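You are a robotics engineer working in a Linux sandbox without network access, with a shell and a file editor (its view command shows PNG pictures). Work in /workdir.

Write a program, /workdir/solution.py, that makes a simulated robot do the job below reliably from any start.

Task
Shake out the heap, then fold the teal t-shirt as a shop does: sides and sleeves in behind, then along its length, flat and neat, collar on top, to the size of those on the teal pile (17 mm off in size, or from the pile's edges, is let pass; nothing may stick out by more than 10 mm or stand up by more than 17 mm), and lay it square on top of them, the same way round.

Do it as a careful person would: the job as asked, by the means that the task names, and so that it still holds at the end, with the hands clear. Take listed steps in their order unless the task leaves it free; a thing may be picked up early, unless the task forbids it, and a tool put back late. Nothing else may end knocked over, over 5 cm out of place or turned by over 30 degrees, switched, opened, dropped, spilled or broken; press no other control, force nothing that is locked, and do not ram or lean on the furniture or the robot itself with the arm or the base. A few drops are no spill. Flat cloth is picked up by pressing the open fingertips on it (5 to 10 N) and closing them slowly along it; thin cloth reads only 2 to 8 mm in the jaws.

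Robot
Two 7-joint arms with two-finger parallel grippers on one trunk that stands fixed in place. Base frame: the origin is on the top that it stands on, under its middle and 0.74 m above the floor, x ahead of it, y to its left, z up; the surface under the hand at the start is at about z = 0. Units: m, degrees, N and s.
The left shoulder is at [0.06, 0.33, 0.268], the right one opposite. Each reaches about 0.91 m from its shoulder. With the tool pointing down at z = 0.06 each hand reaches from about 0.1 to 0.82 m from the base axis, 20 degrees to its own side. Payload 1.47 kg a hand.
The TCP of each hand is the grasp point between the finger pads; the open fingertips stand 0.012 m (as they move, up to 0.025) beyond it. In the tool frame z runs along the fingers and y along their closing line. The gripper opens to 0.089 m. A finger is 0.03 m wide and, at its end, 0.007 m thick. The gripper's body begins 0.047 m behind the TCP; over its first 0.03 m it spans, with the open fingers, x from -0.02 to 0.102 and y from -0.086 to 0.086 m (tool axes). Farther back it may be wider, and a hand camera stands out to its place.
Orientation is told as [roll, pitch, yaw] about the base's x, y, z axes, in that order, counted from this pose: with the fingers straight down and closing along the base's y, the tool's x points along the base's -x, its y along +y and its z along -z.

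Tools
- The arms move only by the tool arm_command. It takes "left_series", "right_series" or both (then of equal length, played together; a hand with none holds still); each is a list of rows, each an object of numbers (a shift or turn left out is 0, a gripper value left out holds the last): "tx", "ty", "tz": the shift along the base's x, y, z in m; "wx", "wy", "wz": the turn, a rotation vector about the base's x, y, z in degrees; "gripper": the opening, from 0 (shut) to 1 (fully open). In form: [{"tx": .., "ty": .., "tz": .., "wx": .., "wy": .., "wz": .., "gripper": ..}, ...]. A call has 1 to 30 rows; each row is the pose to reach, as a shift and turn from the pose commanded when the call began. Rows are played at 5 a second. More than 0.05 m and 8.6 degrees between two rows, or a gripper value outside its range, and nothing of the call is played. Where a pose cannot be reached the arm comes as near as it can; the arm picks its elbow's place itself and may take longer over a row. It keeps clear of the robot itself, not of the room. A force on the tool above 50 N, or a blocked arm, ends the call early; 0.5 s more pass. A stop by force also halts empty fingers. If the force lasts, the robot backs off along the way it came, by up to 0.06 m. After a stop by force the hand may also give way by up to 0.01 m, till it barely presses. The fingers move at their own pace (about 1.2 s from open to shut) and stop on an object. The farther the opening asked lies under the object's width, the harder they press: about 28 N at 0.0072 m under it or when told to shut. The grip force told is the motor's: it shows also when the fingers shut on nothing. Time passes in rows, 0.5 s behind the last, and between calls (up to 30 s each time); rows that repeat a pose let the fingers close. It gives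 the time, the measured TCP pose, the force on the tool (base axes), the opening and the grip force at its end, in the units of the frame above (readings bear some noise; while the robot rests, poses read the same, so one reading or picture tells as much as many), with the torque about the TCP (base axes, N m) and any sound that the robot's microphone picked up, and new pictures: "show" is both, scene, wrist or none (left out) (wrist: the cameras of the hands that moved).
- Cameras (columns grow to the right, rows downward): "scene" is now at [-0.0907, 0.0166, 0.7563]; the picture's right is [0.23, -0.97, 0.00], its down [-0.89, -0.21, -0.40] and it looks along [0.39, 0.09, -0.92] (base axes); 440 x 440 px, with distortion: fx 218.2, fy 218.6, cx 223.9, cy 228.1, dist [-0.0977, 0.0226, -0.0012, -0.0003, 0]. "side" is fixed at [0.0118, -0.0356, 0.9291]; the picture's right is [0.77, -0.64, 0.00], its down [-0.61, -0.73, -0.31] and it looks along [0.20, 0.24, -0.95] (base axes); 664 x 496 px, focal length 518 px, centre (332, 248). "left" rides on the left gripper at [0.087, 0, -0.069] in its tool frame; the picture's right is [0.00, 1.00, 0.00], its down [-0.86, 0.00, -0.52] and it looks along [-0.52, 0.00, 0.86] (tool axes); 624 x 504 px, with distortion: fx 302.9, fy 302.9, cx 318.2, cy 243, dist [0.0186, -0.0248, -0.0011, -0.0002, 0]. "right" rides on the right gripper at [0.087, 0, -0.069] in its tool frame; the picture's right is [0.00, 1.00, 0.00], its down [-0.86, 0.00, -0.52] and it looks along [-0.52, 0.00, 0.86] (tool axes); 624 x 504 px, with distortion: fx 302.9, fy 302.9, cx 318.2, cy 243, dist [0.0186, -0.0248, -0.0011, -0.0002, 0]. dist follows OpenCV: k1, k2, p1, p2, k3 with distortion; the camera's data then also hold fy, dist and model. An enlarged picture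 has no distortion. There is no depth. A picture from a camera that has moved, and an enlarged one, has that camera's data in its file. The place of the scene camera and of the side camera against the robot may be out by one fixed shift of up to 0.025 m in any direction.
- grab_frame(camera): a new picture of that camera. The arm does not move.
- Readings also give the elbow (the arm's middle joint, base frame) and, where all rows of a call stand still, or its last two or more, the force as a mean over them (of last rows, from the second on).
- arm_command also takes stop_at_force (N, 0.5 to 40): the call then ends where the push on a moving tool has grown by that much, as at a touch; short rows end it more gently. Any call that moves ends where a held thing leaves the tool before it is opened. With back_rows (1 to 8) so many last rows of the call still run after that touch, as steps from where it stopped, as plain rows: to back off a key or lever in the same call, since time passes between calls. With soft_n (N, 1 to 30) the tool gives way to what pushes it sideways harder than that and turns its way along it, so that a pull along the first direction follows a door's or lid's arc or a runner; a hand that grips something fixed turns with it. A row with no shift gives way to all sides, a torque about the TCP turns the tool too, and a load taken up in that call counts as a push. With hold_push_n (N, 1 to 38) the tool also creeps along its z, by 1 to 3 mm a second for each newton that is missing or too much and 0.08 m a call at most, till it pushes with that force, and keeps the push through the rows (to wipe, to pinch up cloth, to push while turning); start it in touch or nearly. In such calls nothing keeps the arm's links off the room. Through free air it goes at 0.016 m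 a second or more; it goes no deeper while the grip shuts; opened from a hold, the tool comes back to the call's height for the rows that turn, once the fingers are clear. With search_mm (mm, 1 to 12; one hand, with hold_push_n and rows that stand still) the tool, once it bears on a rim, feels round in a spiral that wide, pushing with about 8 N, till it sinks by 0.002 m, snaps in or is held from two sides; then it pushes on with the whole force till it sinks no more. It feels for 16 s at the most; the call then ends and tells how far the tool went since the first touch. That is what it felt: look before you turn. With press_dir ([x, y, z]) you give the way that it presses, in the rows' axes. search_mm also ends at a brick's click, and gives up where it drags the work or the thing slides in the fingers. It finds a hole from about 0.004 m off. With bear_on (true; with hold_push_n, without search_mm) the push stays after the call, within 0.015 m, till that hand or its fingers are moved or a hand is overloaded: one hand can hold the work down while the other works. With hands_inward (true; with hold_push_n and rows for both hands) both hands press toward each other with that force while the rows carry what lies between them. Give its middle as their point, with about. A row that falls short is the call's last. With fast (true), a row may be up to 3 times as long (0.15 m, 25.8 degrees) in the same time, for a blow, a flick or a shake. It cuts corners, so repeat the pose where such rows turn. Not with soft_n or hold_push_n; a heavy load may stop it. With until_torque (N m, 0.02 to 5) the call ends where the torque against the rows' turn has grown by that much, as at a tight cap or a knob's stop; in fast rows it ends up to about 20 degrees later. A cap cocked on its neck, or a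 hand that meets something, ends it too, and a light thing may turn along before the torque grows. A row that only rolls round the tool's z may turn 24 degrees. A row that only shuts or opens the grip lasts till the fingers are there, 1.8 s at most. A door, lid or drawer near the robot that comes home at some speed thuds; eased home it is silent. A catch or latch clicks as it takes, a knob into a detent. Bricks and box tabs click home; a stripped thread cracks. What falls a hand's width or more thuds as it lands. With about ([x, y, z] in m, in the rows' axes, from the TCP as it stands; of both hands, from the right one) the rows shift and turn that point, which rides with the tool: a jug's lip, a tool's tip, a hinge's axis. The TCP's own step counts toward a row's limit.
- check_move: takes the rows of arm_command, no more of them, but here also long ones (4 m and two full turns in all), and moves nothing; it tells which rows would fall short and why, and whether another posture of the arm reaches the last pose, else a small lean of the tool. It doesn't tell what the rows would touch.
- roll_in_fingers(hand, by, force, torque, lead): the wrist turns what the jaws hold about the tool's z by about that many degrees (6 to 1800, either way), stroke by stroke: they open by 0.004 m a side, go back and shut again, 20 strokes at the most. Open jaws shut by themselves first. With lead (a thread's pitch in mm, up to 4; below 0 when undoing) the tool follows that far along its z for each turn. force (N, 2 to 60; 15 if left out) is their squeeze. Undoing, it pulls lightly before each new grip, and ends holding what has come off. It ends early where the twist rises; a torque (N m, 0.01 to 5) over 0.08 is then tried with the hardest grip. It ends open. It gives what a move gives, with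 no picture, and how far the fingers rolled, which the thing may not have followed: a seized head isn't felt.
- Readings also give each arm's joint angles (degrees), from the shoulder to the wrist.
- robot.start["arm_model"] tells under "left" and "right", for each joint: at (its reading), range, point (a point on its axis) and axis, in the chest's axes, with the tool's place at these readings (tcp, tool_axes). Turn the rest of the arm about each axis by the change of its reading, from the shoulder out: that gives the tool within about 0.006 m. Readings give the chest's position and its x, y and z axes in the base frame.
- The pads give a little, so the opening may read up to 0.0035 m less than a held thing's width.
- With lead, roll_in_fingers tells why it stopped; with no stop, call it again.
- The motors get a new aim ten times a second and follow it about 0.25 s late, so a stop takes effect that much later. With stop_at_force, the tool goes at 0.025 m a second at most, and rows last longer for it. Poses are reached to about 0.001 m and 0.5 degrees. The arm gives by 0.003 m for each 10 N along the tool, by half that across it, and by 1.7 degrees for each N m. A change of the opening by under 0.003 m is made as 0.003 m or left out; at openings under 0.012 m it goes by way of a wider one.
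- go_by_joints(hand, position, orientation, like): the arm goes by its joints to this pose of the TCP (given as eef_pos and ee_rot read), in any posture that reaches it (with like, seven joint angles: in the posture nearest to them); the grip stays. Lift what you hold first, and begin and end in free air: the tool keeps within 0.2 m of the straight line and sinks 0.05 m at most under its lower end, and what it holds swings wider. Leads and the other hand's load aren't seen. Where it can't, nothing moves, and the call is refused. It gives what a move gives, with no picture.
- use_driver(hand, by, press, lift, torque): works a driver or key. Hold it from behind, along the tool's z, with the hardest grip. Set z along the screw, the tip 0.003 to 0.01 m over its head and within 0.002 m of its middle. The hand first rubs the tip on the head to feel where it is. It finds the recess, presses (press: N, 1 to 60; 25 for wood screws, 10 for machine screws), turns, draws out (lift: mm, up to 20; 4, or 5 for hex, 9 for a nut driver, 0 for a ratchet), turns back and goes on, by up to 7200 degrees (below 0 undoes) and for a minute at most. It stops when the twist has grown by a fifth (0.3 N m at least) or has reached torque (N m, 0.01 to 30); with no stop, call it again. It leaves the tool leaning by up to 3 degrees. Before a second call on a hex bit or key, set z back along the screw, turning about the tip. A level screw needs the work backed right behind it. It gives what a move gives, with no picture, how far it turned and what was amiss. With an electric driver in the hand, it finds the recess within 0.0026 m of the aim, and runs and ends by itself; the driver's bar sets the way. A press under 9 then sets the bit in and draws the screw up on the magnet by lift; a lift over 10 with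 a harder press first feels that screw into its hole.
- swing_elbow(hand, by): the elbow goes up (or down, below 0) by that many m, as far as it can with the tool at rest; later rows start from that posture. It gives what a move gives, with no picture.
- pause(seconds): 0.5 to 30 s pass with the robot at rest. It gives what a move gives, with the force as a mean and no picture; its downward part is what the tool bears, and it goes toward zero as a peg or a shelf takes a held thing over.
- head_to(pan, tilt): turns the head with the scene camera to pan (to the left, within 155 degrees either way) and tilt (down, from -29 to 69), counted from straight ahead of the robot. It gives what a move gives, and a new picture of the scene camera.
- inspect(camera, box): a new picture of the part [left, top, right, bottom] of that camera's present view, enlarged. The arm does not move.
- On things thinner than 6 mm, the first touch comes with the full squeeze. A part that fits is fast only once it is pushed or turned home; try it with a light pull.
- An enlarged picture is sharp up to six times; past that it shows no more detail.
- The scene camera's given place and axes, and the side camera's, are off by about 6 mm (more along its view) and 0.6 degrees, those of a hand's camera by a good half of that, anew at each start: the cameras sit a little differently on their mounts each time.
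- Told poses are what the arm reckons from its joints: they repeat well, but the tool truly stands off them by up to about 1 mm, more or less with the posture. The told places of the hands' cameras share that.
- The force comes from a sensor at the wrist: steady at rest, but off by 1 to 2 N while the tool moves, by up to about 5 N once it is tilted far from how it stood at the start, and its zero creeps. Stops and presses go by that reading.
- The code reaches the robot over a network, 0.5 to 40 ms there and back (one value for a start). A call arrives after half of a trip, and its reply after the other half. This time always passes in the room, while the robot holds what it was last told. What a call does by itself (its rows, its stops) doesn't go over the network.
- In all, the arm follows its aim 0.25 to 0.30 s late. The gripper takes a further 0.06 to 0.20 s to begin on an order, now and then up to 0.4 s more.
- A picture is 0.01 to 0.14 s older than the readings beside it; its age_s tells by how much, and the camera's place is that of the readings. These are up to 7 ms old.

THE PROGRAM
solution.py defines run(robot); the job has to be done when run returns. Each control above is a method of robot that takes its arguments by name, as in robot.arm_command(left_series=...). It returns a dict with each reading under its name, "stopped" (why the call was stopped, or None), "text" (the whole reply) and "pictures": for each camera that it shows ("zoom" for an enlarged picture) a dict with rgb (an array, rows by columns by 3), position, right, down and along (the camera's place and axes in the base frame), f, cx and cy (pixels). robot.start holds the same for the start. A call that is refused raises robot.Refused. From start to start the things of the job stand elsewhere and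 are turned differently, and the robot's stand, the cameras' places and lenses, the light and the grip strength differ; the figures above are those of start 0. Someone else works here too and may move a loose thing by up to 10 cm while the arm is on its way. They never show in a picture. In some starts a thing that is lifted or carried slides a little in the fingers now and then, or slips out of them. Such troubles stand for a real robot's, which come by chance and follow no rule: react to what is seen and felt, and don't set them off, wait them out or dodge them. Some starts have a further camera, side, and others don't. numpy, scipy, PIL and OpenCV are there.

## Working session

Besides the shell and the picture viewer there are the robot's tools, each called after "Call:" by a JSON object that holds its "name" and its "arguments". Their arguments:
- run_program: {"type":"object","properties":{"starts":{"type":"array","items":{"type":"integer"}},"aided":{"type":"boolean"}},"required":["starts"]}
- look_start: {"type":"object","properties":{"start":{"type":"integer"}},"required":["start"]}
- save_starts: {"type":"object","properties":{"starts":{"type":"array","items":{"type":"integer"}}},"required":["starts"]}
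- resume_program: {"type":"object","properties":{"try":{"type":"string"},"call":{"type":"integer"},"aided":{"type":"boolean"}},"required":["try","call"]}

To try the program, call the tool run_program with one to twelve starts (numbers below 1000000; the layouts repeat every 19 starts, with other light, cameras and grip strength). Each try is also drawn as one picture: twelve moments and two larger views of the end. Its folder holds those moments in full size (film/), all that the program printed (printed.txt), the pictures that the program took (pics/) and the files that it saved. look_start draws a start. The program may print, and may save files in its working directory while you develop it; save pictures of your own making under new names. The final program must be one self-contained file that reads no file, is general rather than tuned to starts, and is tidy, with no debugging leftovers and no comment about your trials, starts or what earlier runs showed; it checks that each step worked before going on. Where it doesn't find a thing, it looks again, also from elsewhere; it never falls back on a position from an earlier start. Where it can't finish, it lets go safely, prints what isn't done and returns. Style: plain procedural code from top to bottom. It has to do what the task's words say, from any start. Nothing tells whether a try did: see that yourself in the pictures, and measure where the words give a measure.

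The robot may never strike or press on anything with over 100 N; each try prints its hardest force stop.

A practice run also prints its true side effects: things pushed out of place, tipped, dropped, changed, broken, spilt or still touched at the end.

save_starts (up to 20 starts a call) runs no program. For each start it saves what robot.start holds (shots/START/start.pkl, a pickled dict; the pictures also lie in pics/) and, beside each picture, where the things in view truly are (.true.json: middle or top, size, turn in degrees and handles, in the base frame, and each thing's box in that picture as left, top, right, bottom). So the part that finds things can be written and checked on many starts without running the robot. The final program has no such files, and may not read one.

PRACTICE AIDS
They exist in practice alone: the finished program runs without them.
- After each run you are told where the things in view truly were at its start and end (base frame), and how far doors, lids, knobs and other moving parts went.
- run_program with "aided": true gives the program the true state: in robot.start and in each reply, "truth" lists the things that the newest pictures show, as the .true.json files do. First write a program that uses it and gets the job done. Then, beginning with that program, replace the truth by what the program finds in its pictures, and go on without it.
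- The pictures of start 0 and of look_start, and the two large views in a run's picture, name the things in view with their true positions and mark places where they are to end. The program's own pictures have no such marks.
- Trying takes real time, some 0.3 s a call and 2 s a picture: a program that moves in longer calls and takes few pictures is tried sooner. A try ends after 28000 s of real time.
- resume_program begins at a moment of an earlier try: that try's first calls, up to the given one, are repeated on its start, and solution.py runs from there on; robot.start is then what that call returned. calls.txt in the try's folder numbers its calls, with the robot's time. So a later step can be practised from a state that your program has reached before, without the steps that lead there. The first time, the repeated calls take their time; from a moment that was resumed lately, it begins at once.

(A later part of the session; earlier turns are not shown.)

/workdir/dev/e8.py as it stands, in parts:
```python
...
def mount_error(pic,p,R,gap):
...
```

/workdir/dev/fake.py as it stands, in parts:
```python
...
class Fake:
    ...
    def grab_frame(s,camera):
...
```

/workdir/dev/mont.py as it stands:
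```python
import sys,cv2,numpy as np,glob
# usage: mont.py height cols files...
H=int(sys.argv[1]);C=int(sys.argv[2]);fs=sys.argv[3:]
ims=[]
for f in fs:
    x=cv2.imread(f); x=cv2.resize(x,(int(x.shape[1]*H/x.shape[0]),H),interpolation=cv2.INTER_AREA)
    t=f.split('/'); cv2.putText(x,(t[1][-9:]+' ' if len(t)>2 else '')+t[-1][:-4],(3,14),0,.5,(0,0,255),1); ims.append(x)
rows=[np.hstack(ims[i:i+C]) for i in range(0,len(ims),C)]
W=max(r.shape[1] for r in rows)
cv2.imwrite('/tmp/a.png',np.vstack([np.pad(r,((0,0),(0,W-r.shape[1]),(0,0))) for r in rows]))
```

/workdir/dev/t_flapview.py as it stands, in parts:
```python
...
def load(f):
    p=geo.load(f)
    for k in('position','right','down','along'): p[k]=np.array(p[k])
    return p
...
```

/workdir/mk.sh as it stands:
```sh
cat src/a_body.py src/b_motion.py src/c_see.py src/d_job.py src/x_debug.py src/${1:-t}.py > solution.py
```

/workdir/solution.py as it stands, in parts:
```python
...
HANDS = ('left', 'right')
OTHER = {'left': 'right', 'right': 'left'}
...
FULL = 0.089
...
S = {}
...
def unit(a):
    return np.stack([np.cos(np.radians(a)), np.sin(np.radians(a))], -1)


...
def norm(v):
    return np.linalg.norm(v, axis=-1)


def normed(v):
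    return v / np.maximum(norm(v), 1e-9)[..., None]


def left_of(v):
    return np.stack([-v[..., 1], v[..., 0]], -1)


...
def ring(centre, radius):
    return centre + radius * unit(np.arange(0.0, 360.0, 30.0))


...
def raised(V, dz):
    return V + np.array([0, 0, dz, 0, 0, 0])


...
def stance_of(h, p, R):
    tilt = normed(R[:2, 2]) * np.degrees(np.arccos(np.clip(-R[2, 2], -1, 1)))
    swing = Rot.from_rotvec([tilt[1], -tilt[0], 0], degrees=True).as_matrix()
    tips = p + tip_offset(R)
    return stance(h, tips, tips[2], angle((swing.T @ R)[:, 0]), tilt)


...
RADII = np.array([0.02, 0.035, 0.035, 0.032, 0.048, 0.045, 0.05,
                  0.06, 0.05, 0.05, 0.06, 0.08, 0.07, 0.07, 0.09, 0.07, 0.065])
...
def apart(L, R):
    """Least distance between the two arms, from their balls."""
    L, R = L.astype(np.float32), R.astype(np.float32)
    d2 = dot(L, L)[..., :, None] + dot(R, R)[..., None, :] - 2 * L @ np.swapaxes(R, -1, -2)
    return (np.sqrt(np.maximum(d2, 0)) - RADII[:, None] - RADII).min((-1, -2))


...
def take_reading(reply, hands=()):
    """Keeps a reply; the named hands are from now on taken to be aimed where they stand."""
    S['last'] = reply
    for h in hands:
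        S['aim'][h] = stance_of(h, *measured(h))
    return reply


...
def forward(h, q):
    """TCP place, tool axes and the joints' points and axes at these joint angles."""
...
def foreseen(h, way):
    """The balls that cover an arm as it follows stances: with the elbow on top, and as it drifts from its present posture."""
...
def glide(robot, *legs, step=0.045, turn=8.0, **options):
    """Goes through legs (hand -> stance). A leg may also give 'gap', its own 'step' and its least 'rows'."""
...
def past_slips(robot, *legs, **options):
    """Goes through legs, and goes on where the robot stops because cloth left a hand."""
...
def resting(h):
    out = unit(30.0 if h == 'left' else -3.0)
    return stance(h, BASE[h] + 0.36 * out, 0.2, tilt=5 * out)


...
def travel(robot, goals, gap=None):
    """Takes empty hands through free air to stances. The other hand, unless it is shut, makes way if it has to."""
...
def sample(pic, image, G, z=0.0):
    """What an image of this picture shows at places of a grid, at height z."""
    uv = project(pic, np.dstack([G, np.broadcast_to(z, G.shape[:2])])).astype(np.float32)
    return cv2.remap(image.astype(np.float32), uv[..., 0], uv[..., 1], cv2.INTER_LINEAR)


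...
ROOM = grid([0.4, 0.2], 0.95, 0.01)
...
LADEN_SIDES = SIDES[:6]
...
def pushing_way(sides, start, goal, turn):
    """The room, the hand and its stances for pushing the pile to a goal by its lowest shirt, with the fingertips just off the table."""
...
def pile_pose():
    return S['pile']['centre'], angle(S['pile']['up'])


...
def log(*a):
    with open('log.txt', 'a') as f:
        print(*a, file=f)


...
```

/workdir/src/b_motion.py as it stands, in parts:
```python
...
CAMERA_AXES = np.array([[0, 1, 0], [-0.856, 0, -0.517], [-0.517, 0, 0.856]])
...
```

```bash
cd /workdir && grep -v truth runs/032_start3/log.txt | tail -22 | cut -c1-420; echo; grep -v truth runs/032_start8/log.txt | tail -22 | cut -c1-300; echo; grep -A40 "== put_back" runs/032_start0/log.txt | grep -v "truth {" | cut -c1-200;  grep -A40 "== put_back" runs/032_start12/log.txt | grep -v "truth {" | cut -c1-200; grep -m1 "truth pile" runs/032_start{0,12}/log.txt
```

```text
pile {'centre': [0.094, 0.516], 'up': [0.998, -0.06], 'length': 0.23, 'width': 0.198, 'top': 0.042} -3.4
push left 0.011 [0.374 0.316] -40 [-0.004, 0.608, -0.009, 131.562, 6.634, -7.482] 241.6
      elbow left 271.3 [0.104 0.138 0.171] [0.125 0.118 0.101]
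      elbow left 272.8 [0.005 0.029 0.056] [0.164 0.16  0.165]
pile {'centre': [0.337, 0.307], 'up': [0.524, -0.852], 'length': 0.23, 'width': 0.19, 'top': 0.042} -58.4
push right 0.017 [0.377 0.327] 20 [0.246, 0.222, -0.009, 31.607, 8.517, 5.241] 273.7
      elbow left 291.1 [0.109 0.115 0.122] [0.203 0.199 0.195]
      elbow left 292.7 [0.003 0.005 0.008] [0.178 0.18  0.182]
pile {'centre': [0.362, 0.33], 'up': [0.829, -0.559], 'length': 0.231, 'width': 0.188, 'top': 0.042} -34.0
relief pile median 0.045 p95 0.051 p99.5 0.052
gauged {'centre': [0.363, 0.33], 'up': [0.829, -0.559], 'length': 0.23, 'width': 0.186, 'top': 0.045} -34.0
== carry 298.2
carry 0.024 {'left': ([0.392, 0.075, 0.001, 90.319, 0.167, -30.0], [0.301, 0.452, 0.073, 56.046, -16.756, -24.885]), 'right': ([0.393, -0.053, 0.001, 90.319, -0.111, 20.0], [0.226, 0.341, 0.073, 56.046, 2.793, 4.147])}
   press {'l': (10.6, 0.001), 'r': (9.2, 0.001)}
   press {'l': (7.0, 0.0033), 'r': (4.9, 0.0025)}
pinched t 308.3 | l [0.394, 0.073, 0.036] F10.4 gap 0.0032 q[-6, 12, 39, 145, 65, 18, 59] | r [0.396, -0.046, 0.035] F7.4 gap 0.006 q[30, 12, 8, 142, 48, 18, -96]
   press {'l': (7.2, 0.001)}
pinched t 313.4 | l [0.391, 0.072, 0.035] F12.3 gap 0.0088 q[-6, 12, 39, 145, 66, 19, 58]
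down t 321.3 | l [0.317, 0.44, 0.098] F-0.1 gap 0.008 q[-31, -1, -1, 142, 12, 67, 16] | r [0.247, 0.336, 0.095] F0.8 gap 0.0056 q[67, 48, 11, 69, -12, 57, 25]
   >> 323.9 stopped in row 7 (left hand): the arm was blocked (arm near the other arm); the commanded pose is now the measured one [([0.0939, 0.353, 0.5628], [0.312, 0.4439, 0.099]), ([0.1459, -0.0901, 0.4209], [0.2408, 0.3395, 0.0961])]
!! Halt an arm was stopped
end t 333.1 | l [0.376, 0.513, 0.225] F0.0 gap 0.0888 q[-29, -23, 0, 141, 0, 56, 0] | r [0.426, -0.35, 0.225] F-0.3 gap 0.0888 q[15, -24, -16, 141, -8, 57, 7]

      elbow left 240.9 [0.097 0.116 0.134] [-0.002 -0.017 -0.024]
      elbow left 243.8 [0.007 0.024 0.042] [ 0.002 -0.002 -0.   ]
      tight 243.8 [array([ 0.002, -0.002]), array([0.23, 0.23])]
      elbow left 244.9 [0.044 0.054 0.059] [-0.001  0.018  0.02 ]
      elbow left 246.0 [0.001 0.012 0.02 ] [0.018 0.038 0.02 ]
relief piled median 0.031 p95 0.046 p99.5 0.051
   laid width 0.195 union [0.109 0.133 0.115 0.094]
laid: off [-0.012  0.011] -4.0 overhang 0.021 bumps 9 247.2
      elbow left 250.7 [0.106 0.122 0.137] [0.026 0.011 0.002]
      elbow left 252.2 [0.    0.01  0.021] [0.048 0.05  0.051]
   press {'r': (-0.3, 0.0535)}
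   press {'r': (-0.2, 0.0501)}
   press {'r': (0.2, 0.0468)}
   press {'r': (0.4, 0.0437)}
nudged t 261.2 | r [0.256, -0.044, 0.066] F0.9 gap 0.0749 q[32, -5, 23, 153, 3, 31, 22]
      tight 262.3 [array([ 0.05 , -0.003]), array([0.119, 0.119])]
      elbow left 265.7 [0.096 0.116 0.134] [-0.002 -0.016 -0.024]
      elbow left 266.7 [0.075 0.094 0.112] [-0.003 -0.015 -0.02 ]
      tight 266.7 [array([-0.003, -0.02 ]), array([0.23 , 0.229])]
!! Halt the way is not free
      tight 269.0 [array([-0.003, -0.003]), array([0.23, 0.23])]
end t 274.1 | l [0.376, 0.513, 0.225] F-0.3 gap 0.0888 q[-6, -25, -21, 141, -11, 57, 9] | r [0.425, -0.349, 0.225] F-0.1 gap 0.0883 q[5, -23, -7, 141, -3, 57, 3]

== put_back 331.2
astray 0.353 [ 0.292 -0.198] -1
push left 0.008 [0.129 0.546] 0 [0.548, 0.278, -0.009, -14.817, -9.667, 2.557] 331.2
   >> 350.5 stopped in row 21 (left hand): the force on the tool changed by as much as was asked; the commanded pose now lies on the row's line, as far along as the tool got [([0.1222, 0.3402, 0.559],
    truth pile [0.128, 0.523, 0.031] -95.0
pile {'centre': [0.113, 0.518], 'up': [1.0, -0.026], 'length': 0.247, 'width': 0.207, 'top': 0.063} -1.5
astray 0.037 [-0.016 -0.027] 13
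push left 0.01 [0.089 0.526] 0 [0.263, 0.481, -0.009, -1.464, -9.997, 0.255] 362.8
    truth pile [0.1, 0.524, 0.031] -92.0
pile {'centre': [0.087, 0.519], 'up': [0.999, 0.037], 'length': 0.247, 'width': 0.208, 'top': 0.063} 2.1
astray 0.056 [-0.042 -0.027] 16
push left 0.003 [0.129 0.526] -20 [-0.065, 0.528, -0.009, 182.115, 9.993, 0.369] 376.2
      elbow left 377.7 [0.108 0.114 0.118] [0.108 0.098 0.09 ]
      elbow left 379.1 [0.007 0.012 0.016] [0.081 0.079 0.079]
    truth pile [0.117, 0.519, 0.031] -103.0
clutter 24 [0.26 0.74] [0.31 0.77]
pile {'centre': [0.106, 0.516], 'up': [0.976, -0.216], 'length': 0.244, 'width': 0.212, 'top': 0.063} -12.5
astray 0.038 [-0.023 -0.03 ] 2
push left 0.007 [0.129 0.506] 0 [-0.036, 0.569, -0.009, 167.522, 9.764, -2.161] 394.2
    truth pile [0.123, 0.519, 0.031] -102.0
pile {'centre': [0.112, 0.516], 'up': [0.981, -0.195], 'length': 0.243, 'width': 0.21, 'top': 0.063} -11.3
!! Halt the pile is not back in its place
end t 415.5 | l [0.376, 0.513, 0.224] F-0.2 gap 0.0888 q[-46, -24, 14, 141, 7, 57, -6] | r [0.425, -0.349, 0.226] F-0.2 gap 0.0888 q[8, -24, -10, 141, -5, 57, 4]
== put_back 332.7
astray 0.292 [ 0.258 -0.13 ] -26
push left 0.022 [0.137 0.532] 20 [0.516, 0.329, -0.009, -24.179, -9.123, 4.096] 332.7
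      elbow left 354.6 [0.095 0.125 0.142] [0.098 0.135 0.169]
      elbow left 356.0 [0.032 0.049 0.062] [0.098 0.135 0.169]
    truth pile [0.136, 0.516, 0.031] -89.0
pile {'centre': [0.133, 0.524], 'up': [0.998, 0.06], 'length': 0.251, 'width': 0.199, 'top': 0.058} 3.5
astray 0.01 [-0.004 -0.008] 2
end t 362.2 | l [0.376, 0.514, 0.225] F0.3 gap 0.0887 q[-14, -24, -14, 141, -7, 57, 6] | r [0.425, -0.349, 0.225] F-0.2 gap 0.0887 q[2, -24, -5, 142, -2, 56, 2]
runs/032_start0/log.txt:    truth pile [0.129, 0.545, 0.031] -105.0
runs/032_start12/log.txt:    truth pile [0.135, 0.53, 0.031] -90.0
```

```bash
cd /workdir && for s in 9 0 12; do ls runs/032_start$s/pics/*left.png | tail -4; done; ls runs/032_start9/film; cat > dev/e10.py <<'EOF'
import sys,glob,numpy as np,cv2,re
sys.path.insert(0,'dev'); import geo
g={}; exec(open('solution.py').read(),g); globals().update(g)
ims=[]
for s,n,c,yaw in((9,3,(0.147,0.547),-74),(0,4,(0.128,0.523),-95),(12,1,(0.136,0.516),-89)):
    f=sorted(glob.glob(f'runs/032_start{s}/pics/*left.png'))[-n]; p=geo.load(f)
    for k in('position','right','down','along'): p[k]=np.array(p[k])
    up=unit(yaw+90); a=np.arange(-.18,.18,.0006); Q=np.array(c)-a[:,None,None]*up-a[None,:,None]*left_of(up)
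    im=np.ascontiguousarray(sample(p,p['rgb'],Q,0.05)[...,::-1].clip(0,255).astype('u1'))
    cv2.rectangle(im,(int(300-94.5/.6),int(300-114.5/.6)),(int(300+94.5/.6),int(300+114.5/.6)),(0,0,255),1)
    e=(p['position'][:2]-c); cv2.circle(im,(int(300-e@left_of(up)/.0006),int(300-e@up/.0006)),5,(255,0,0),-1); print(e,p['position'])
    ims.append(im)
cv2.imwrite('/tmp/a.png',np.hstack(ims))
EOF
python3 dev/e10.py
```

```text
runs/032_start9/pics/210_left.png
runs/032_start9/pics/219_left.png
runs/032_start9/pics/226_left.png
runs/032_start9/pics/232_left.png
runs/032_start0/pics/207_left.png
runs/032_start0/pics/214_left.png
runs/032_start0/pics/223_left.png
runs/032_start0/pics/229_left.png
runs/032_start12/pics/196_left.png
runs/032_start12/pics/207_left.png
runs/032_start12/pics/209_left.png
runs/032_start12/pics/218_left.png
00_0s.png
01_18s.png
02_38s.png
03_65s.png
04_88s.png
05_106s.png
06_136s.png
07_163s.png
08_214s.png
09_269s.png
10_324s.png
11_406s.png
[0.0069 0.0119] [0.1539 0.5589 0.4009]
[0.0666 0.152 ] [0.1946 0.675  0.4002]
[0.0819 0.1512] [0.2179 0.6672 0.4018]
```

View /tmp/a.png

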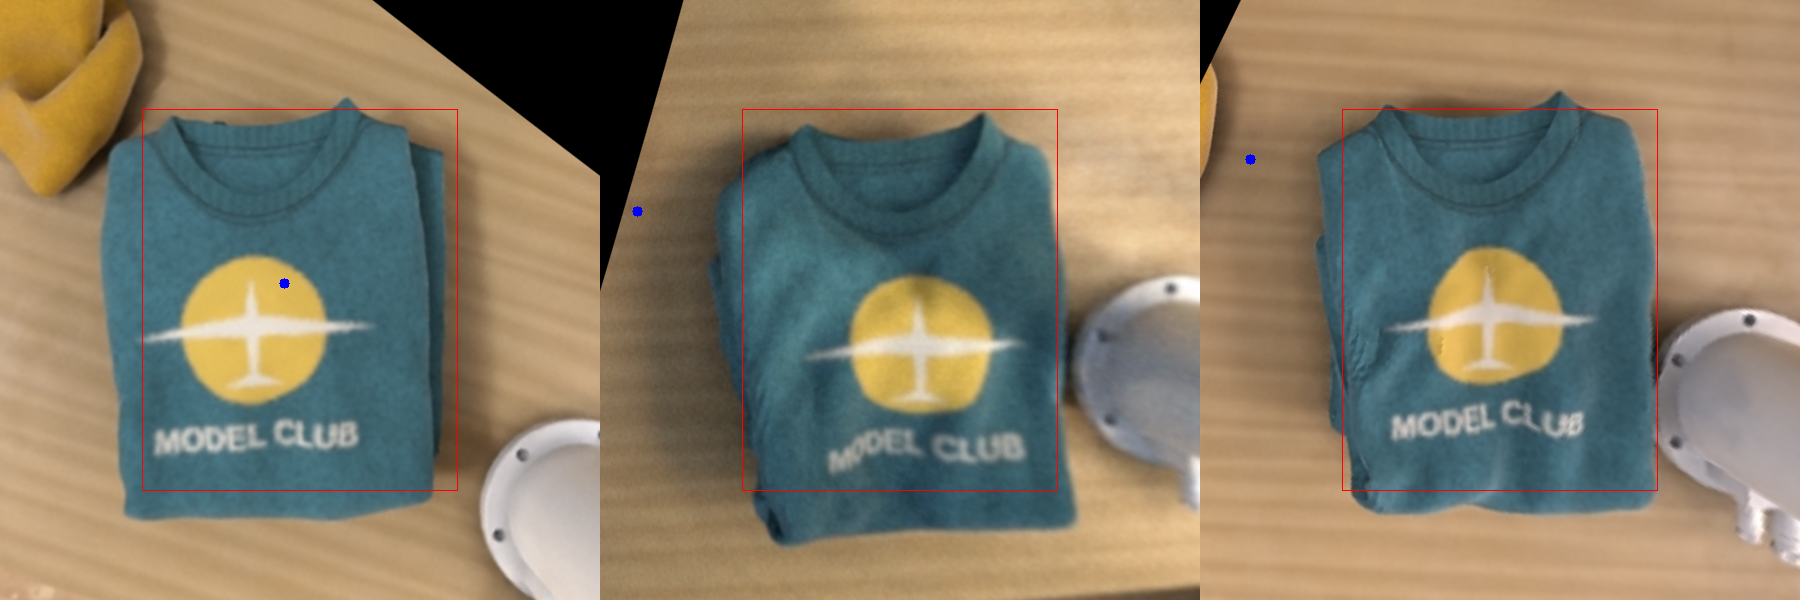

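```bash
cd /workdir
sed -n 160,176p runs/032_start9/calls.txt | cut -c1-160; grep -n "" runs/032_start9/calls.txt | head -3 | cut -c1-200; cat src/t_push2.py
```

```text
160 316.4 s arm_command
161 317.4 s arm_command
162 324.1 s arm_command
163 327.5 s arm_command
164 329.4 s arm_command
165 329.4 s grab_frame
166 330.6 s arm_command
167 330.6 s grab_frame
168 333.1 s arm_command
169 334.5 s arm_command
170 335.4 s arm_command
171 336.4 s arm_command
172 341.9 s arm_command
173 343.7 s arm_command
174 343.7 s grab_frame
175 344.9 s arm_command
176 344.9 s grab_frame
1:1 1.6 s head_to
2:2 3.6 s head_to
3:3 8.5 s go_by_joints


P = dict(tries=1, hem_in=0.014, taut=0.008, speed=0.04, side=dict(gap=0.03, rise=0.8), side_in=0.004, slant=0.14, one=False, side_c=0.009, taper=0.004,
         width=0.185, length=0.23, len=dict(gap=0.036, scoop=6, rise=0.6), len_c=0.045, len_in=0.016, bite=0.013, tip=0, cgap=0.05, cwipe=0.025, cpush=6.5, c_in=0.01, c_z=0.012,
         c_half=0.072, c_taut=0.003, drag=20, pat_strip=False, pat_gap=0.025, flat=0.027, pat_z=-0.006, rounds=1, skim=0.0025, guard=dict(stop_at_force=10.0))


def vary(k):
    P.update({17: dict(skim=0.003), 18: dict(guard={})}.get(k, {}))


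def pile_truth(robot):
    T = sorted([t for t in robot.grab_frame(camera='scene')['truth'] + robot.grab_frame(camera='left')['truth'] + robot.grab_frame(camera='right')['truth'] if t['name'].startswith('folded')], key=lambda t: -t['centre'][2])
    c, a = np.array(T[0]['centre'][:2]), T[0]['yaw'] + 90.0
    rel = np.array(T[-1]['centre'][:2]) - c
    log('PILE', S['last']['time'], np.round(c, 3), a, 'lower', np.round([rel @ unit(a), rel @ unit(a + 90)], 3), T[-1]['yaw'] - T[0]['yaw'], 'seen off', np.round(S['pile']['centre'] - c, 3), round(wrap(angle(S['pile']['up']) - a), 1))


def run(robot):
    try:
        S.update(aim={}, model=robot.start['arm_model'], chest=robot.start['chest position'], edges=[], seen=None, drift=dict.fromkeys(HANDS, 0.0))
        take_reading(robot.start, HANDS)
        survey(robot)
        pile_truth(robot)
        centre, e = work_place()
        goal, turn = landing(centre - 0.015 * e, e, 0.228)
        if norm(goal - S['pile']['centre']) > 0:
            home = dict(S['pile'])
            push_pile(robot, SIDES, goal, turn)
            S['pile'] = find_pile(robot, [goal], on_table(ROOM) > 0.08)
            pile_truth(robot)
            push_pile(robot, LADEN_SIDES, home['centre'], wrap(angle(home['up']) - angle(S['pile']['up'])))
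            S['pile'] = find_pile(robot, [home['centre']], on_table(ROOM) > 0.08)
            pile_truth(robot)
    except Exception:
        log(traceback.format_exc())
```

```bash
cd /workdir && sed -n 136,152p runs/032_start9/calls.txt | cut -c1-100 | tr '\n' ';'
cat > src/t_back.py <<'EOF'


P = dict(pat_gap=0.025, pat_push=8.0)
MODE = 'slow'


def state(robot, tag):
    T = {(t['name'], round(t['centre'][2], 2) if t['name'].startswith('folded') else 0): t for c in ('left', 'side' if 'side' in robot.start.get('pictures', {}) else 'scene') for t in robot.grab_frame(camera=c)['truth']}
    piles = sorted([t for t in T.values() if t['name'].startswith('folded')], key=lambda t: -t['centre'][2])
    tee = [t for t in T.values() if t['name'] == 'teal t-shirt']
    if not piles or not tee:
        return log(tag, 'unseen', list(T))
    c, a = np.array(piles[0]['centre'][:2]), piles[0]['yaw'] + 90.0
    F = np.c_[unit(a), unit(a + 90)]
    log(tag, S['last']['time'], 'pile', c, a, 'lower', np.round((np.array(piles[-1]['centre'][:2]) - c) @ F, 3), piles[-1]['yaw'] - piles[0]['yaw'],
        'tee', np.round((np.array(tee[0]['centre'][:2]) - c) @ F, 3), np.round(1000 * (np.array(tee[0]['corners'])[:, :2] - c) @ F).astype(int).tolist(), tee[0]['top_z'],
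        'tips', np.round((S['aim']['left'][:2] - c) @ F, 3))
    return c, a


def run(robot):
    try:
        r = robot.pause(seconds=0.5)
        import pickle
        st = pickle.load(open('/workdir/shots/9/start.pkl', 'rb')) if 'arm_model' not in robot.start else robot.start
        S.update(aim={}, model=st['arm_model'], chest=st['chest position'], seen=None, drift=dict.fromkeys(HANDS, 0.0), clutter=np.ones(ROOM.shape[:2]), top=0.06,
                 edges=[(unit(0), 0.74, 'back'), (unit(180), 0.07, False), (unit(-90), 0.46, 'end')], shirt=ring(np.array([0.4, -0.2]), 0.1))
        take_reading(r, HANDS)
        S['pile'] = dict(centre=np.array([0.465, 0.335]), up=unit(-19.7), length=0.229, width=0.189, top=0.034)
        state(robot, 'start')
        room, h, way = pushing_way(LADEN_SIDES, pile_pose(), np.array([0.148, 0.544]), 40)
        travel(robot, {h: raised(way[0], 0.11), OTHER[h]: resting(OTHER[h])}, FULL)
        glide(robot, {h: raised(way[0], 0.05)}, {h: way[0]})
        for part, step in ((way[1:2], 0.01), (way[2:4], 0.005), (way[4:6], 0.02), (way[6:8], 0.045), (way[8:], 0.002)):
            past_slips(robot, *[{h: V, 'step': step} for V in part])
            state(robot, 'step %g' % step)
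        robot.pause(seconds=3)
        state(robot, 'paused')
        clear = S['aim'][h] - np.r_[0.015 * normed(way[-1, 4:]), 0, 0, 0, 0]
        past_slips(robot, {h: clear}, {h: raised(clear, 0.11)})
        state(robot, 'clear')
    except Exception:
        log(traceback.format_exc())
EOF
sh mk.sh t_back; python3 -c "exec(open('solution.py').read())"; grep -n "arm_model" -r runs/009*/ -l 2>/dev/null | head -2; grep -n "robot.start" src/x_first.py | head
```

```text
136 266.3 s grab_frame;137 268.8 s arm_command;138 270.1 s arm_command;139 271.1 s arm_command;140 277.7 s arm_command;141 284.3 s arm_command;142 286.4 s arm_command;143 288.2 s arm_command;144 288.2 s grab_frame;145 289.7 s go_by_joints;146 290.8 s arm_command;147 290.8 s grab_frame;148 293.4 s arm_command;149 294.8 s arm_command;150 295.8 s arm_command;151 296.7 s arm_command;152 303.3 s arm_command;runs/009_start0/solution.py
runs/009_start10/solution.py
22:    t = [x for x in robot.start['truth'] if x['name'] == 'teal t-shirt'][0]
```

```bash
cd /workdir && python3 - <<'EOF'
import pickle,numpy as np
st=pickle.load(open('shots/9/start.pkl','rb'))
def L(x):
    if isinstance(x,dict): return {k:L(v) for k,v in x.items()}
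    return np.asarray(x).tolist()
s=open('src/t_back.py').read()
s=s.replace("""        import pickle
        st = pickle.load(open('/workdir/shots/9/start.pkl', 'rb')) if 'arm_model' not in robot.start else robot.start
""","        st = ST\n").replace("MODE = 'slow'","ST = "+repr({'arm_model':L(st['arm_model']),'chest position':L(st['chest position'])}))
s=s.replace("for c in ('left', 'side' if 'side' in robot.start.get('pictures', {}) else 'scene')","for c in ('left', 'scene')")
open('src/t_back.py','w').write(s)
print(list(st['pictures']))
EOF
sh mk.sh t_back; python3 -c "exec(open('solution.py').read())"
```

```text
['scene', 'right', 'left', 'side']
```

Call:
{"name": "resume_program", "arguments": {"try": "032_start9", "call": 147, "aided": true}}

```text
start 9: the program ran to its end; ended at 323 s after 27 calls; force stops 0; side effects: none; picture: runs/033_start9/film.png
truly, at the start (base frame, m): teal t-shirt middle [0.169, 0.057, 0.032], its own corners (two of the hem, then the upper outer ends) [[0.165, 0.136, 0.001], [0.174, 0.064, 0.001], [0.071, 0.008, 0.001], [0.246, 0.112, 0.001]], the middle of its top edge [0.147, -0.027, 0.005], 20% lying open; folded teal t-shirt middle [0.147, 0.539, 0.031], turned -71.0 degrees; folded teal t-shirt middle [0.155, 0.549, 0.01], turned -74.0 degrees
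truly, at the end (base frame, m): teal t-shirt middle [0.126, 0.556, 0.056], its own corners (two of the hem, then the upper outer ends) [[0.192, 0.629, 0.046], [0.192, 0.538, 0.043], [0.163, 0.541, 0.063], [0.132, 0.569, 0.052]], the middle of its top edge [0.245, 0.597, 0.043], 29% lying open; folded teal t-shirt middle [0.15, 0.545, 0.031], turned -73.0 degrees; folded teal t-shirt middle [0.156, 0.555, 0.01], turned -76.0 degrees; duster middle [0.281, 0.764, 0.018], its own corners [[0.374, 0.816, 0.005], [0.371, 0.729, 0.01], [0.189, 0.758, 0.001], [0.242, 0.85, 0.001]], 25% lying open
```

```bash
cd /workdir; cat runs/033_start9/log.txt | cut -c1-260
```

```text
start 291.9 pile [0.464 0.332] -20.0 lower [0.004 0.007] -3.0 tee [-0.012  0.002] [[-104, -85], [107, -81], [102, 96], [-106, 87]] 0.078 tips [-0.004 -0.072]
step 0.01 297.6 pile [0.464 0.333] -20.0 lower [0.004 0.006] -3.0 tee [-0.012  0.002] [[-104, -86], [107, -81], [103, 95], [-106, 86]] 0.078 tips [ 0.103 -0.08 ]
step 0.005 303.0 pile [0.4   0.405] -10.0 lower [ 0.007 -0.001] -3.0 tee [-0.016  0.007] [[-108, -81], [104, -76], [99, 101], [-111, 91]] 0.078 tips [ 0.103 -0.079]
step 0.02 304.8 pile [0.325 0.465] -1.0 lower [0.007 0.001] -3.0 tee [-0.015  0.008] [[-111, 91], [-107, -81], [105, -75], [99, 102]] 0.078 tips [ 0.104 -0.078]
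step 0.045 307.0 pile [0.241 0.512] 9.0 lower [0.009 0.008] -3.0 tee [-0.016  0.008] [[-111, 91], [-107, -82], [105, -74], [97, 102]] 0.078 tips [ 0.103 -0.078]
step 0.002 318.1 pile [0.15  0.545] 17.0 lower [0.009 0.008] -3.0 tee [-0.02   0.018] [[-115, 101], [-111, -72], [100, -66], [93, 111]] 0.078 tips [ 0.105 -0.077]
paused 318.1 pile [0.15  0.545] 17.0 lower [0.009 0.008] -3.0 tee [-0.02   0.018] [[-115, 101], [-111, -72], [100, -67], [94, 110]] 0.078 tips [ 0.105 -0.077]
clear 323.1 pile [0.15  0.545] 17.0 lower [0.009 0.008] -3.0 tee [-0.02   0.018] [[-115, 101], [-111, -72], [100, -66], [94, 111]] 0.078 tips [ 0.116 -0.087]
```

```bash
cd /workdir
for d in runs/03[012]_start* runs/027_start*; do grep -H -E "^push|>> .*(force|blocked)" $d/log.txt | sed 's/the commanded pose.*\[(\[/ [([/' | cut -c6-260; done
```

```text
030_start11/log.txt:push left 0.008 [0.46  0.269] -50
030_start11/log.txt:   >> 39.1 stopped in row 14 (left hand): the force on the tool changed by as much as was asked;  [([0.0289, 0.3278, 0.5641], [0.1107, 0.5595, 0.0167]), ([-0.01, -0.3229, 0.5571], [0.4254, -0.3492, 0.2251])]
030_start11/log.txt:push left 0.007 [0.1   0.529] 13
030_start16/log.txt:push left 0.006 [0.404 0.375] -60
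030_start16/log.txt:push left 0.018 [0.104 0.535] 47
030_start18/log.txt:push left 0.01 [0.477 0.269] -50
030_start18/log.txt:   >> 41.5 stopped in row 16 (left hand): the force on the tool changed by as much as was asked;  [([0.0419, 0.3411, 0.5648], [0.1652, 0.5522, 0.0169]), ([-0.0092, -0.324, 0.5579], [0.4256, -0.3488, 0.2247])]
030_start18/log.txt:push left 0.016 [0.117 0.529] 17
030_start3/log.txt:push left 0.006 [0.376 0.331] -40
030_start3/log.txt:push left 0.016 [0.096 0.511] 51
031_start19/log.txt:push left 0.019 [0.369 0.387] 0 [0.051, 0.649, -0.009, 120.532, 5.08, -8.613] 194.5
031_start19/log.txt:   >> 266.8 stopped in row 17 (left hand): the force on the tool passed its limit at 54 N (the readings are from after the stop);  [([-0.0091, 0.341, 0.5568], [0.3133, 0.3845, 0.078]), ([-0.0109, -0.349, 0.556], [0.4247, -0.349, 0.2246
031_start20/log.txt:push left 0.039 [0.284 0.024] -10 [0.196, -0.115, -0.009, -115.221, 4.261, 9.047] 240.3
031_start20/log.txt:push left 0.026 [ 0.264 -0.016] 10 [0.333, 0.137, -0.009, 55.289, -5.694, -8.22] 322.6
031_start20/log.txt:   >> 354.9 right hand out of reach, approached as far as the arm can: row 21 (row 21: the arm would meet the other arm; short by 0.046 m and 7.0 degrees) / the left forearm leant on something, up to 108 N / stopped in row 21 (left han
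031_start24/log.txt:push left 0.003 [0.428 0.272] -50 [-0.053, 0.594, -0.009, 135.543, 7.138, -7.004] 221.5
031_start24/log.txt:push left 0.009 [0.048 0.532] 70 [0.417, 0.135, -0.009, -74.626, -2.651, 9.642] 335.3
031_start35/log.txt:push left 0.002 [0.388 0.373] -60 [-0.021, 0.548, -0.009, 166.219, 9.712, -2.382] 250.0
031_start35/log.txt:   >> 321.0 stopped in row 5 (left hand): the force on the tool passed its limit at 52 N (the readings are from after the stop);  [([0.077, 0.338, 0.5653], [0.4072, 0.3761, 0.0776]), ([-0.0111, -0.35, 0.556], [0.4258, -0.3483, 0.2251])
032_start0/log.txt:push left 0.021 [0.429 0.346] 0 [0.051, 0.654, -0.009, 120.923, 5.139, -8.579] 195.1
032_start0/log.txt:push left 0.008 [0.129 0.546] 0 [0.548, 0.278, -0.009, -14.817, -9.667, 2.557] 331.2
032_start0/log.txt:   >> 350.5 stopped in row 21 (left hand): the force on the tool changed by as much as was asked;  [([0.1222, 0.3402, 0.559], [0.3588, 0.4058, 0.0197]), ([-0.011, -0.351, 0.556], [0.4255, -0.3486, 0.2256])]
032_start0/log.txt:push left 0.01 [0.089 0.526] 0 [0.263, 0.481, -0.009, -1.464, -9.997, 0.255] 362.8
032_start0/log.txt:push left 0.003 [0.129 0.526] -20 [-0.065, 0.528, -0.009, 182.115, 9.993, 0.369] 376.2
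032_start0/log.txt:push left 0.007 [0.129 0.506] 0 [-0.036, 0.569, -0.009, 167.522, 9.764, -2.161] 394.2
032_start12/log.txt:push left 0.016 [0.397 0.392] -30 [0.032, 0.614, -0.009, 136.378, 7.239, -6.899] 189.8
032_start12/log.txt:push left 0.022 [0.137 0.532] 20 [0.516, 0.329, -0.009, -24.179, -9.123, 4.096] 332.7
032_start3/log.txt:push left 0.011 [0.374 0.316] -40 [-0.004, 0.608, -0.009, 131.562, 6.634, -7.482] 241.6
032_start3/log.txt:push right 0.017 [0.377 0.327] 20 [0.246, 0.222, -0.009, 31.607, 8.517, 5.241] 273.7
032_start3/log.txt:   >> 323.9 stopped in row 7 (left hand): the arm was blocked (arm near the other arm);  [([0.0939, 0.353, 0.5628], [0.312, 0.4439, 0.099]), ([0.1459, -0.0901, 0.4209], [0.2408, 0.3395, 0.0961])]
032_start9/log.txt:push left 0.017 [0.468 0.344] -40 [0.021, 0.588, -0.009, 154.577, 9.032, -4.293] 187.0
032_start9/log.txt:push left 0.016 [0.469 0.335] -10 [0.521, 0.467, -0.009, 79.711, -1.786, -9.839] 218.0
032_start9/log.txt:push left 0.028 [0.148 0.544] 40 [0.534, 0.226, -0.009, -64.66, -4.28, 9.038] 344.9
032_start9/log.txt:push left 0.03 [0.148 0.544] 0 [0.077, 0.687, -0.009, 109.335, 3.311, -9.436] 375.8
032_start9/log.txt:push left 0.029 [0.148 0.544] 0 [0.082, 0.683, -0.009, 108.112, 3.109, -9.505] 391.8
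027_start0/log.txt:push [0.129 0.545] -15 t 0.035 beta -22 turn 0 lean 15
027_start0/log.txt:push [0.129 0.545] -15 t 0.017 beta -10 turn 6 lean 10
027_start11/log.txt:push [0.098 0.528] -27 t 0.01 beta -5 turn 0 lean 15
027_start11/log.txt:   >> 58.5 stopped in row 13 (left hand): the force on the tool passed its limit at 50 N (the readings are from after the stop);  [([0.1012, 0.3211, 0.5629], [0.2789, 0.4421, 0.0523]), ([-0.0099, -0.3229, 0.5568], [0.4251, -0.3492, 0.2
027_start16/log.txt:   >> 22.6 stopped in row 2 (left hand): the force on the tool passed its limit at 50 N (the readings are from after the stop);  [([0.093, 0.3152, 0.563], [0.1129, 0.5334, 0.0536]), ([-0.0099, -0.326, 0.5569], [0.425, -0.3492, 0.225])]
```

```bash
cd /workdir && cat > dev/e11.py <<'EOF'
import sys,glob,numpy as np,cv2,re,pickle
g={}; exec(open('solution.py').read(),g); globals().update(g)
st=pickle.load(open('shots/3/start.pkl','rb')); S.update(model=st['arm_model'],chest=st['chest position'],aim={},last={},edges=[])
for d in sorted(glob.glob('runs/03[12]_start*')):
  for l in open(d+'/log.txt'):
    if l.startswith(('down','over','pinched')) and l.count('q[')==2:
        B={}
        for m in re.finditer(r'\| ([lr]) .*?q(\[.*?\])',l):
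            h={'l':'left','r':'right'}[m[1]]; q=np.array(eval(m[2]))+0.5*np.sign(eval(m[2])); S['last'][h+'_joint angles']=q
            p,R,_,_=forward(h,q); S['aim'][h]=stance_of(h,p,R)
            B[h]=[x[0] for x in foreseen(h,np.zeros((0,6)))]
        D=norm(B['left'][1][:,None]-B['right'][1][None])-RADII[:,None]-RADII
        o=np.argsort(D.ravel())[:3]
        if D.min()<.04: print(d[5:],l[:14],'plan %.3f'%apart(B['left'][0],B['right'][0]),[(tuple(map(int,np.unravel_index(k,D.shape))),round(float(D.ravel()[k]),3)) for k in o])
EOF
python3 dev/e11.py
```

```text
031_start19 pinched t 84.9 plan 0.021 [((3, 3), 0.021), ((3, 4), 0.091), ((4, 3), 0.094)]
031_start19 pinched t 142. plan 0.040 [((6, 6), 0.04), ((4, 4), 0.043), ((5, 5), 0.05)]
031_start19 pinched t 228. plan 0.022 [((4, 3), 0.022), ((5, 3), 0.045), ((1, 3), 0.051)]
031_start19 down t 237.3 | plan 0.031 [((4, 3), 0.031), ((14, 6), 0.043), ((15, 2), 0.045)]
031_start24 pinched t 161. plan 0.037 [((6, 6), 0.037), ((4, 4), 0.043), ((5, 5), 0.048)]
031_start24 pinched t 266. plan 0.014 [((4, 3), 0.014), ((1, 3), 0.022), ((2, 3), 0.027)]
031_start24 down t 274.9 | plan 0.025 [((4, 3), 0.025), ((13, 6), 0.03), ((13, 7), 0.031)]
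031_start35 pinched t 121. plan 0.030 [((3, 3), 0.03), ((3, 4), 0.101), ((4, 3), 0.101)]
031_start35 pinched t 186. plan 0.027 [((6, 6), 0.027), ((4, 4), 0.029), ((5, 5), 0.036)]
031_start35 over t 190.9 | plan 0.027 [((6, 6), 0.027), ((4, 4), 0.03), ((5, 5), 0.037)]
032_start0 pinched t 98.0 plan 0.036 [((3, 3), 0.036), ((3, 4), 0.108), ((4, 3), 0.108)]
032_start0 pinched t 164. plan 0.021 [((6, 6), 0.021), ((5, 6), 0.041), ((5, 5), 0.042)]
032_start0 over t 169.8 | plan 0.020 [((6, 6), 0.02), ((5, 6), 0.042), ((5, 5), 0.042)]
032_start0 pinched t 239. plan 0.016 [((4, 3), 0.016), ((2, 3), 0.032), ((1, 3), 0.033)]
032_start0 down t 250.7 | plan 0.035 [((14, 6), 0.035), ((14, 5), 0.055), ((4, 3), 0.063)]
032_start12 pinched t 93.1 plan 0.026 [((3, 3), 0.026), ((4, 3), 0.097), ((3, 4), 0.098)]
032_start12 pinched t 157. plan 0.023 [((6, 6), 0.023), ((4, 4), 0.025), ((5, 5), 0.032)]
032_start12 over t 162.2 | plan 0.034 [((6, 6), 0.034), ((4, 4), 0.039), ((5, 5), 0.045)]
032_start12 pinched t 228. plan 0.033 [((4, 3), 0.033), ((1, 3), 0.052), ((2, 3), 0.058)]
032_start2 pinched t 189. plan 0.029 [((2, 3), 0.029), ((1, 3), 0.03), ((4, 3), 0.036)]
032_start2 down t 198.3 | plan 0.029 [((1, 3), 0.029), ((2, 3), 0.032), ((4, 3), 0.032)]
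032_start3 pinched t 180. plan 0.034 [((6, 6), 0.034), ((4, 4), 0.037), ((5, 5), 0.044)]
032_start3 over t 185.9 | plan 0.037 [((6, 6), 0.037), ((4, 4), 0.044), ((5, 5), 0.048)]
032_start3 down t 321.3 | plan 0.024 [((4, 3), 0.024), ((1, 3), 0.026), ((2, 3), 0.03)]
032_start8 pinched t 36.2 plan 0.024 [((3, 2), 0.024), ((3, 4), 0.03), ((6, 6), 0.037)]
032_start8 over t 166.4 | plan 0.036 [((1, 3), 0.036), ((2, 3), 0.042), ((4, 3), 0.043)]
032_start8 pinched t 191. plan 0.027 [((1, 3), 0.027), ((4, 3), 0.027), ((2, 3), 0.028)]
032_start8 down t 201.0 | plan 0.013 [((2, 3), 0.013), ((1, 3), 0.013), ((4, 3), 0.019)]
032_start9 pinched t 94.0 plan 0.033 [((3, 3), 0.033), ((3, 4), 0.104), ((4, 3), 0.105)]
032_start9 pinched t 157. plan 0.040 [((6, 6), 0.04), ((4, 4), 0.044), ((5, 5), 0.05)]
032_start9 over t 162.5 | plan 0.039 [((6, 6), 0.039), ((4, 4), 0.045), ((5, 5), 0.05)]
032_start9 down t 255.7 | plan 0.037 [((4, 3), 0.037), ((14, 6), 0.04), ((2, 3), 0.053)]
```

```bash
cd /workdir && cat > dev/e12.py <<'EOF'
import sys,glob,numpy as np,cv2,re,pickle,time,json
sys.path.insert(0,'dev'); import geo, e8
from e8 import *
for d in ['runs/031_start21','runs/032_start2','runs/032_start8','runs/032_start9']:
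  for h in HANDS:
    fs=sorted(f for f in glob.glob(d+f'/pics/*_{h}.png'))[:12]
    P_=[geo.load(f) for f in fs]
    for p in P_:
        for k in('position','right','down','along'): p[k]=np.array(p[k])
    def tool(p):
        R=np.array([p['right'],p['down'],p['along']]).T@CAMERA_AXES
        return p['position']-R@[0.0866,0,-0.0699],R
    B=[mount_error(p,*tool(p),0.0888) for p in P_]
    print(d,h,' '.join('%s:%s(%.2f)'%(f.split('/')[-1][:3],np.round(b*1000).astype(int).tolist(),s) for f,(b,s) in zip(fs,B)))
EOF
python3 dev/e12.py; python3 dev/mont.py 250 6 $(ls runs/032_start2/pics/*left.png | head -6) $(ls runs/032_start8/pics/*left.png | head -6)
```

```text
runs/031_start21 left 000:[3, 0, 6](0.42) 010:[3, 0, 6](0.31) 012:[3, 0, 6](0.40) 014:[11, 5, -1](0.23) 017:[0, 0, 6](0.37)
runs/031_start21 right 000:[1, -2, 3](0.27)
runs/032_start2 left 000:[-2, 2, 11](0.37) 007:[1, 4, 9](0.33) 010:[-2, 2, 11](0.48) 013:[12, 11, -4](0.30) 018:[-5, 1, 12](0.40) 046:[-3, 2, 11](0.35) 059:[-4, 1, 11](0.35) 074:[-3, 2, 11](0.35) 086:[-3, 2, 11](0.36) 096:[-5, 1, 12](0.46) 098:[-5, 1, 12](0.46) 101:[-5, 1, 12](0.46)
runs/032_start2 right 000:[-3, -1, 8](0.34)
runs/032_start8 left 000:[-2, 0, 6](0.40) 010:[-2, 0, 6](0.27) 012:[-2, 0, 6](0.37) 014:[10, 8, -10](0.28) 019:[-5, 0, 6](0.32) 047:[-3, 0, 6](0.34) 062:[-3, 0, 6](0.35) 082:[-2, 0, 6](0.34) 092:[-2, -1, 5](0.26) 102:[-5, 0, 6](0.43) 104:[-5, 0, 6](0.43) 106:[-5, 0, 6](0.38)
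runs/032_start8 right 000:[1, 1, 3](0.40)
runs/032_start9 left 000:[-2, 0, 7](0.38) 009:[-2, 0, 8](0.43) 012:[-2, 0, 8](0.42) 015:[-2, 0, 7](0.43) 023:[-5, 0, 8](0.38) 057:[-5, 0, 8](0.37) 059:[-4, 0, 8](0.37) 072:[-5, 0, 8](0.36) 082:[-3, 0, 7](0.37) 085:[-4, 0, 7](0.37) 096:[-4, 0, 8](0.36) 113:[-2, 0, 7](0.39)
runs/032_start9 right 000:[3, -1, -4](0.36) 036:[0, -1, -3](0.31)
```

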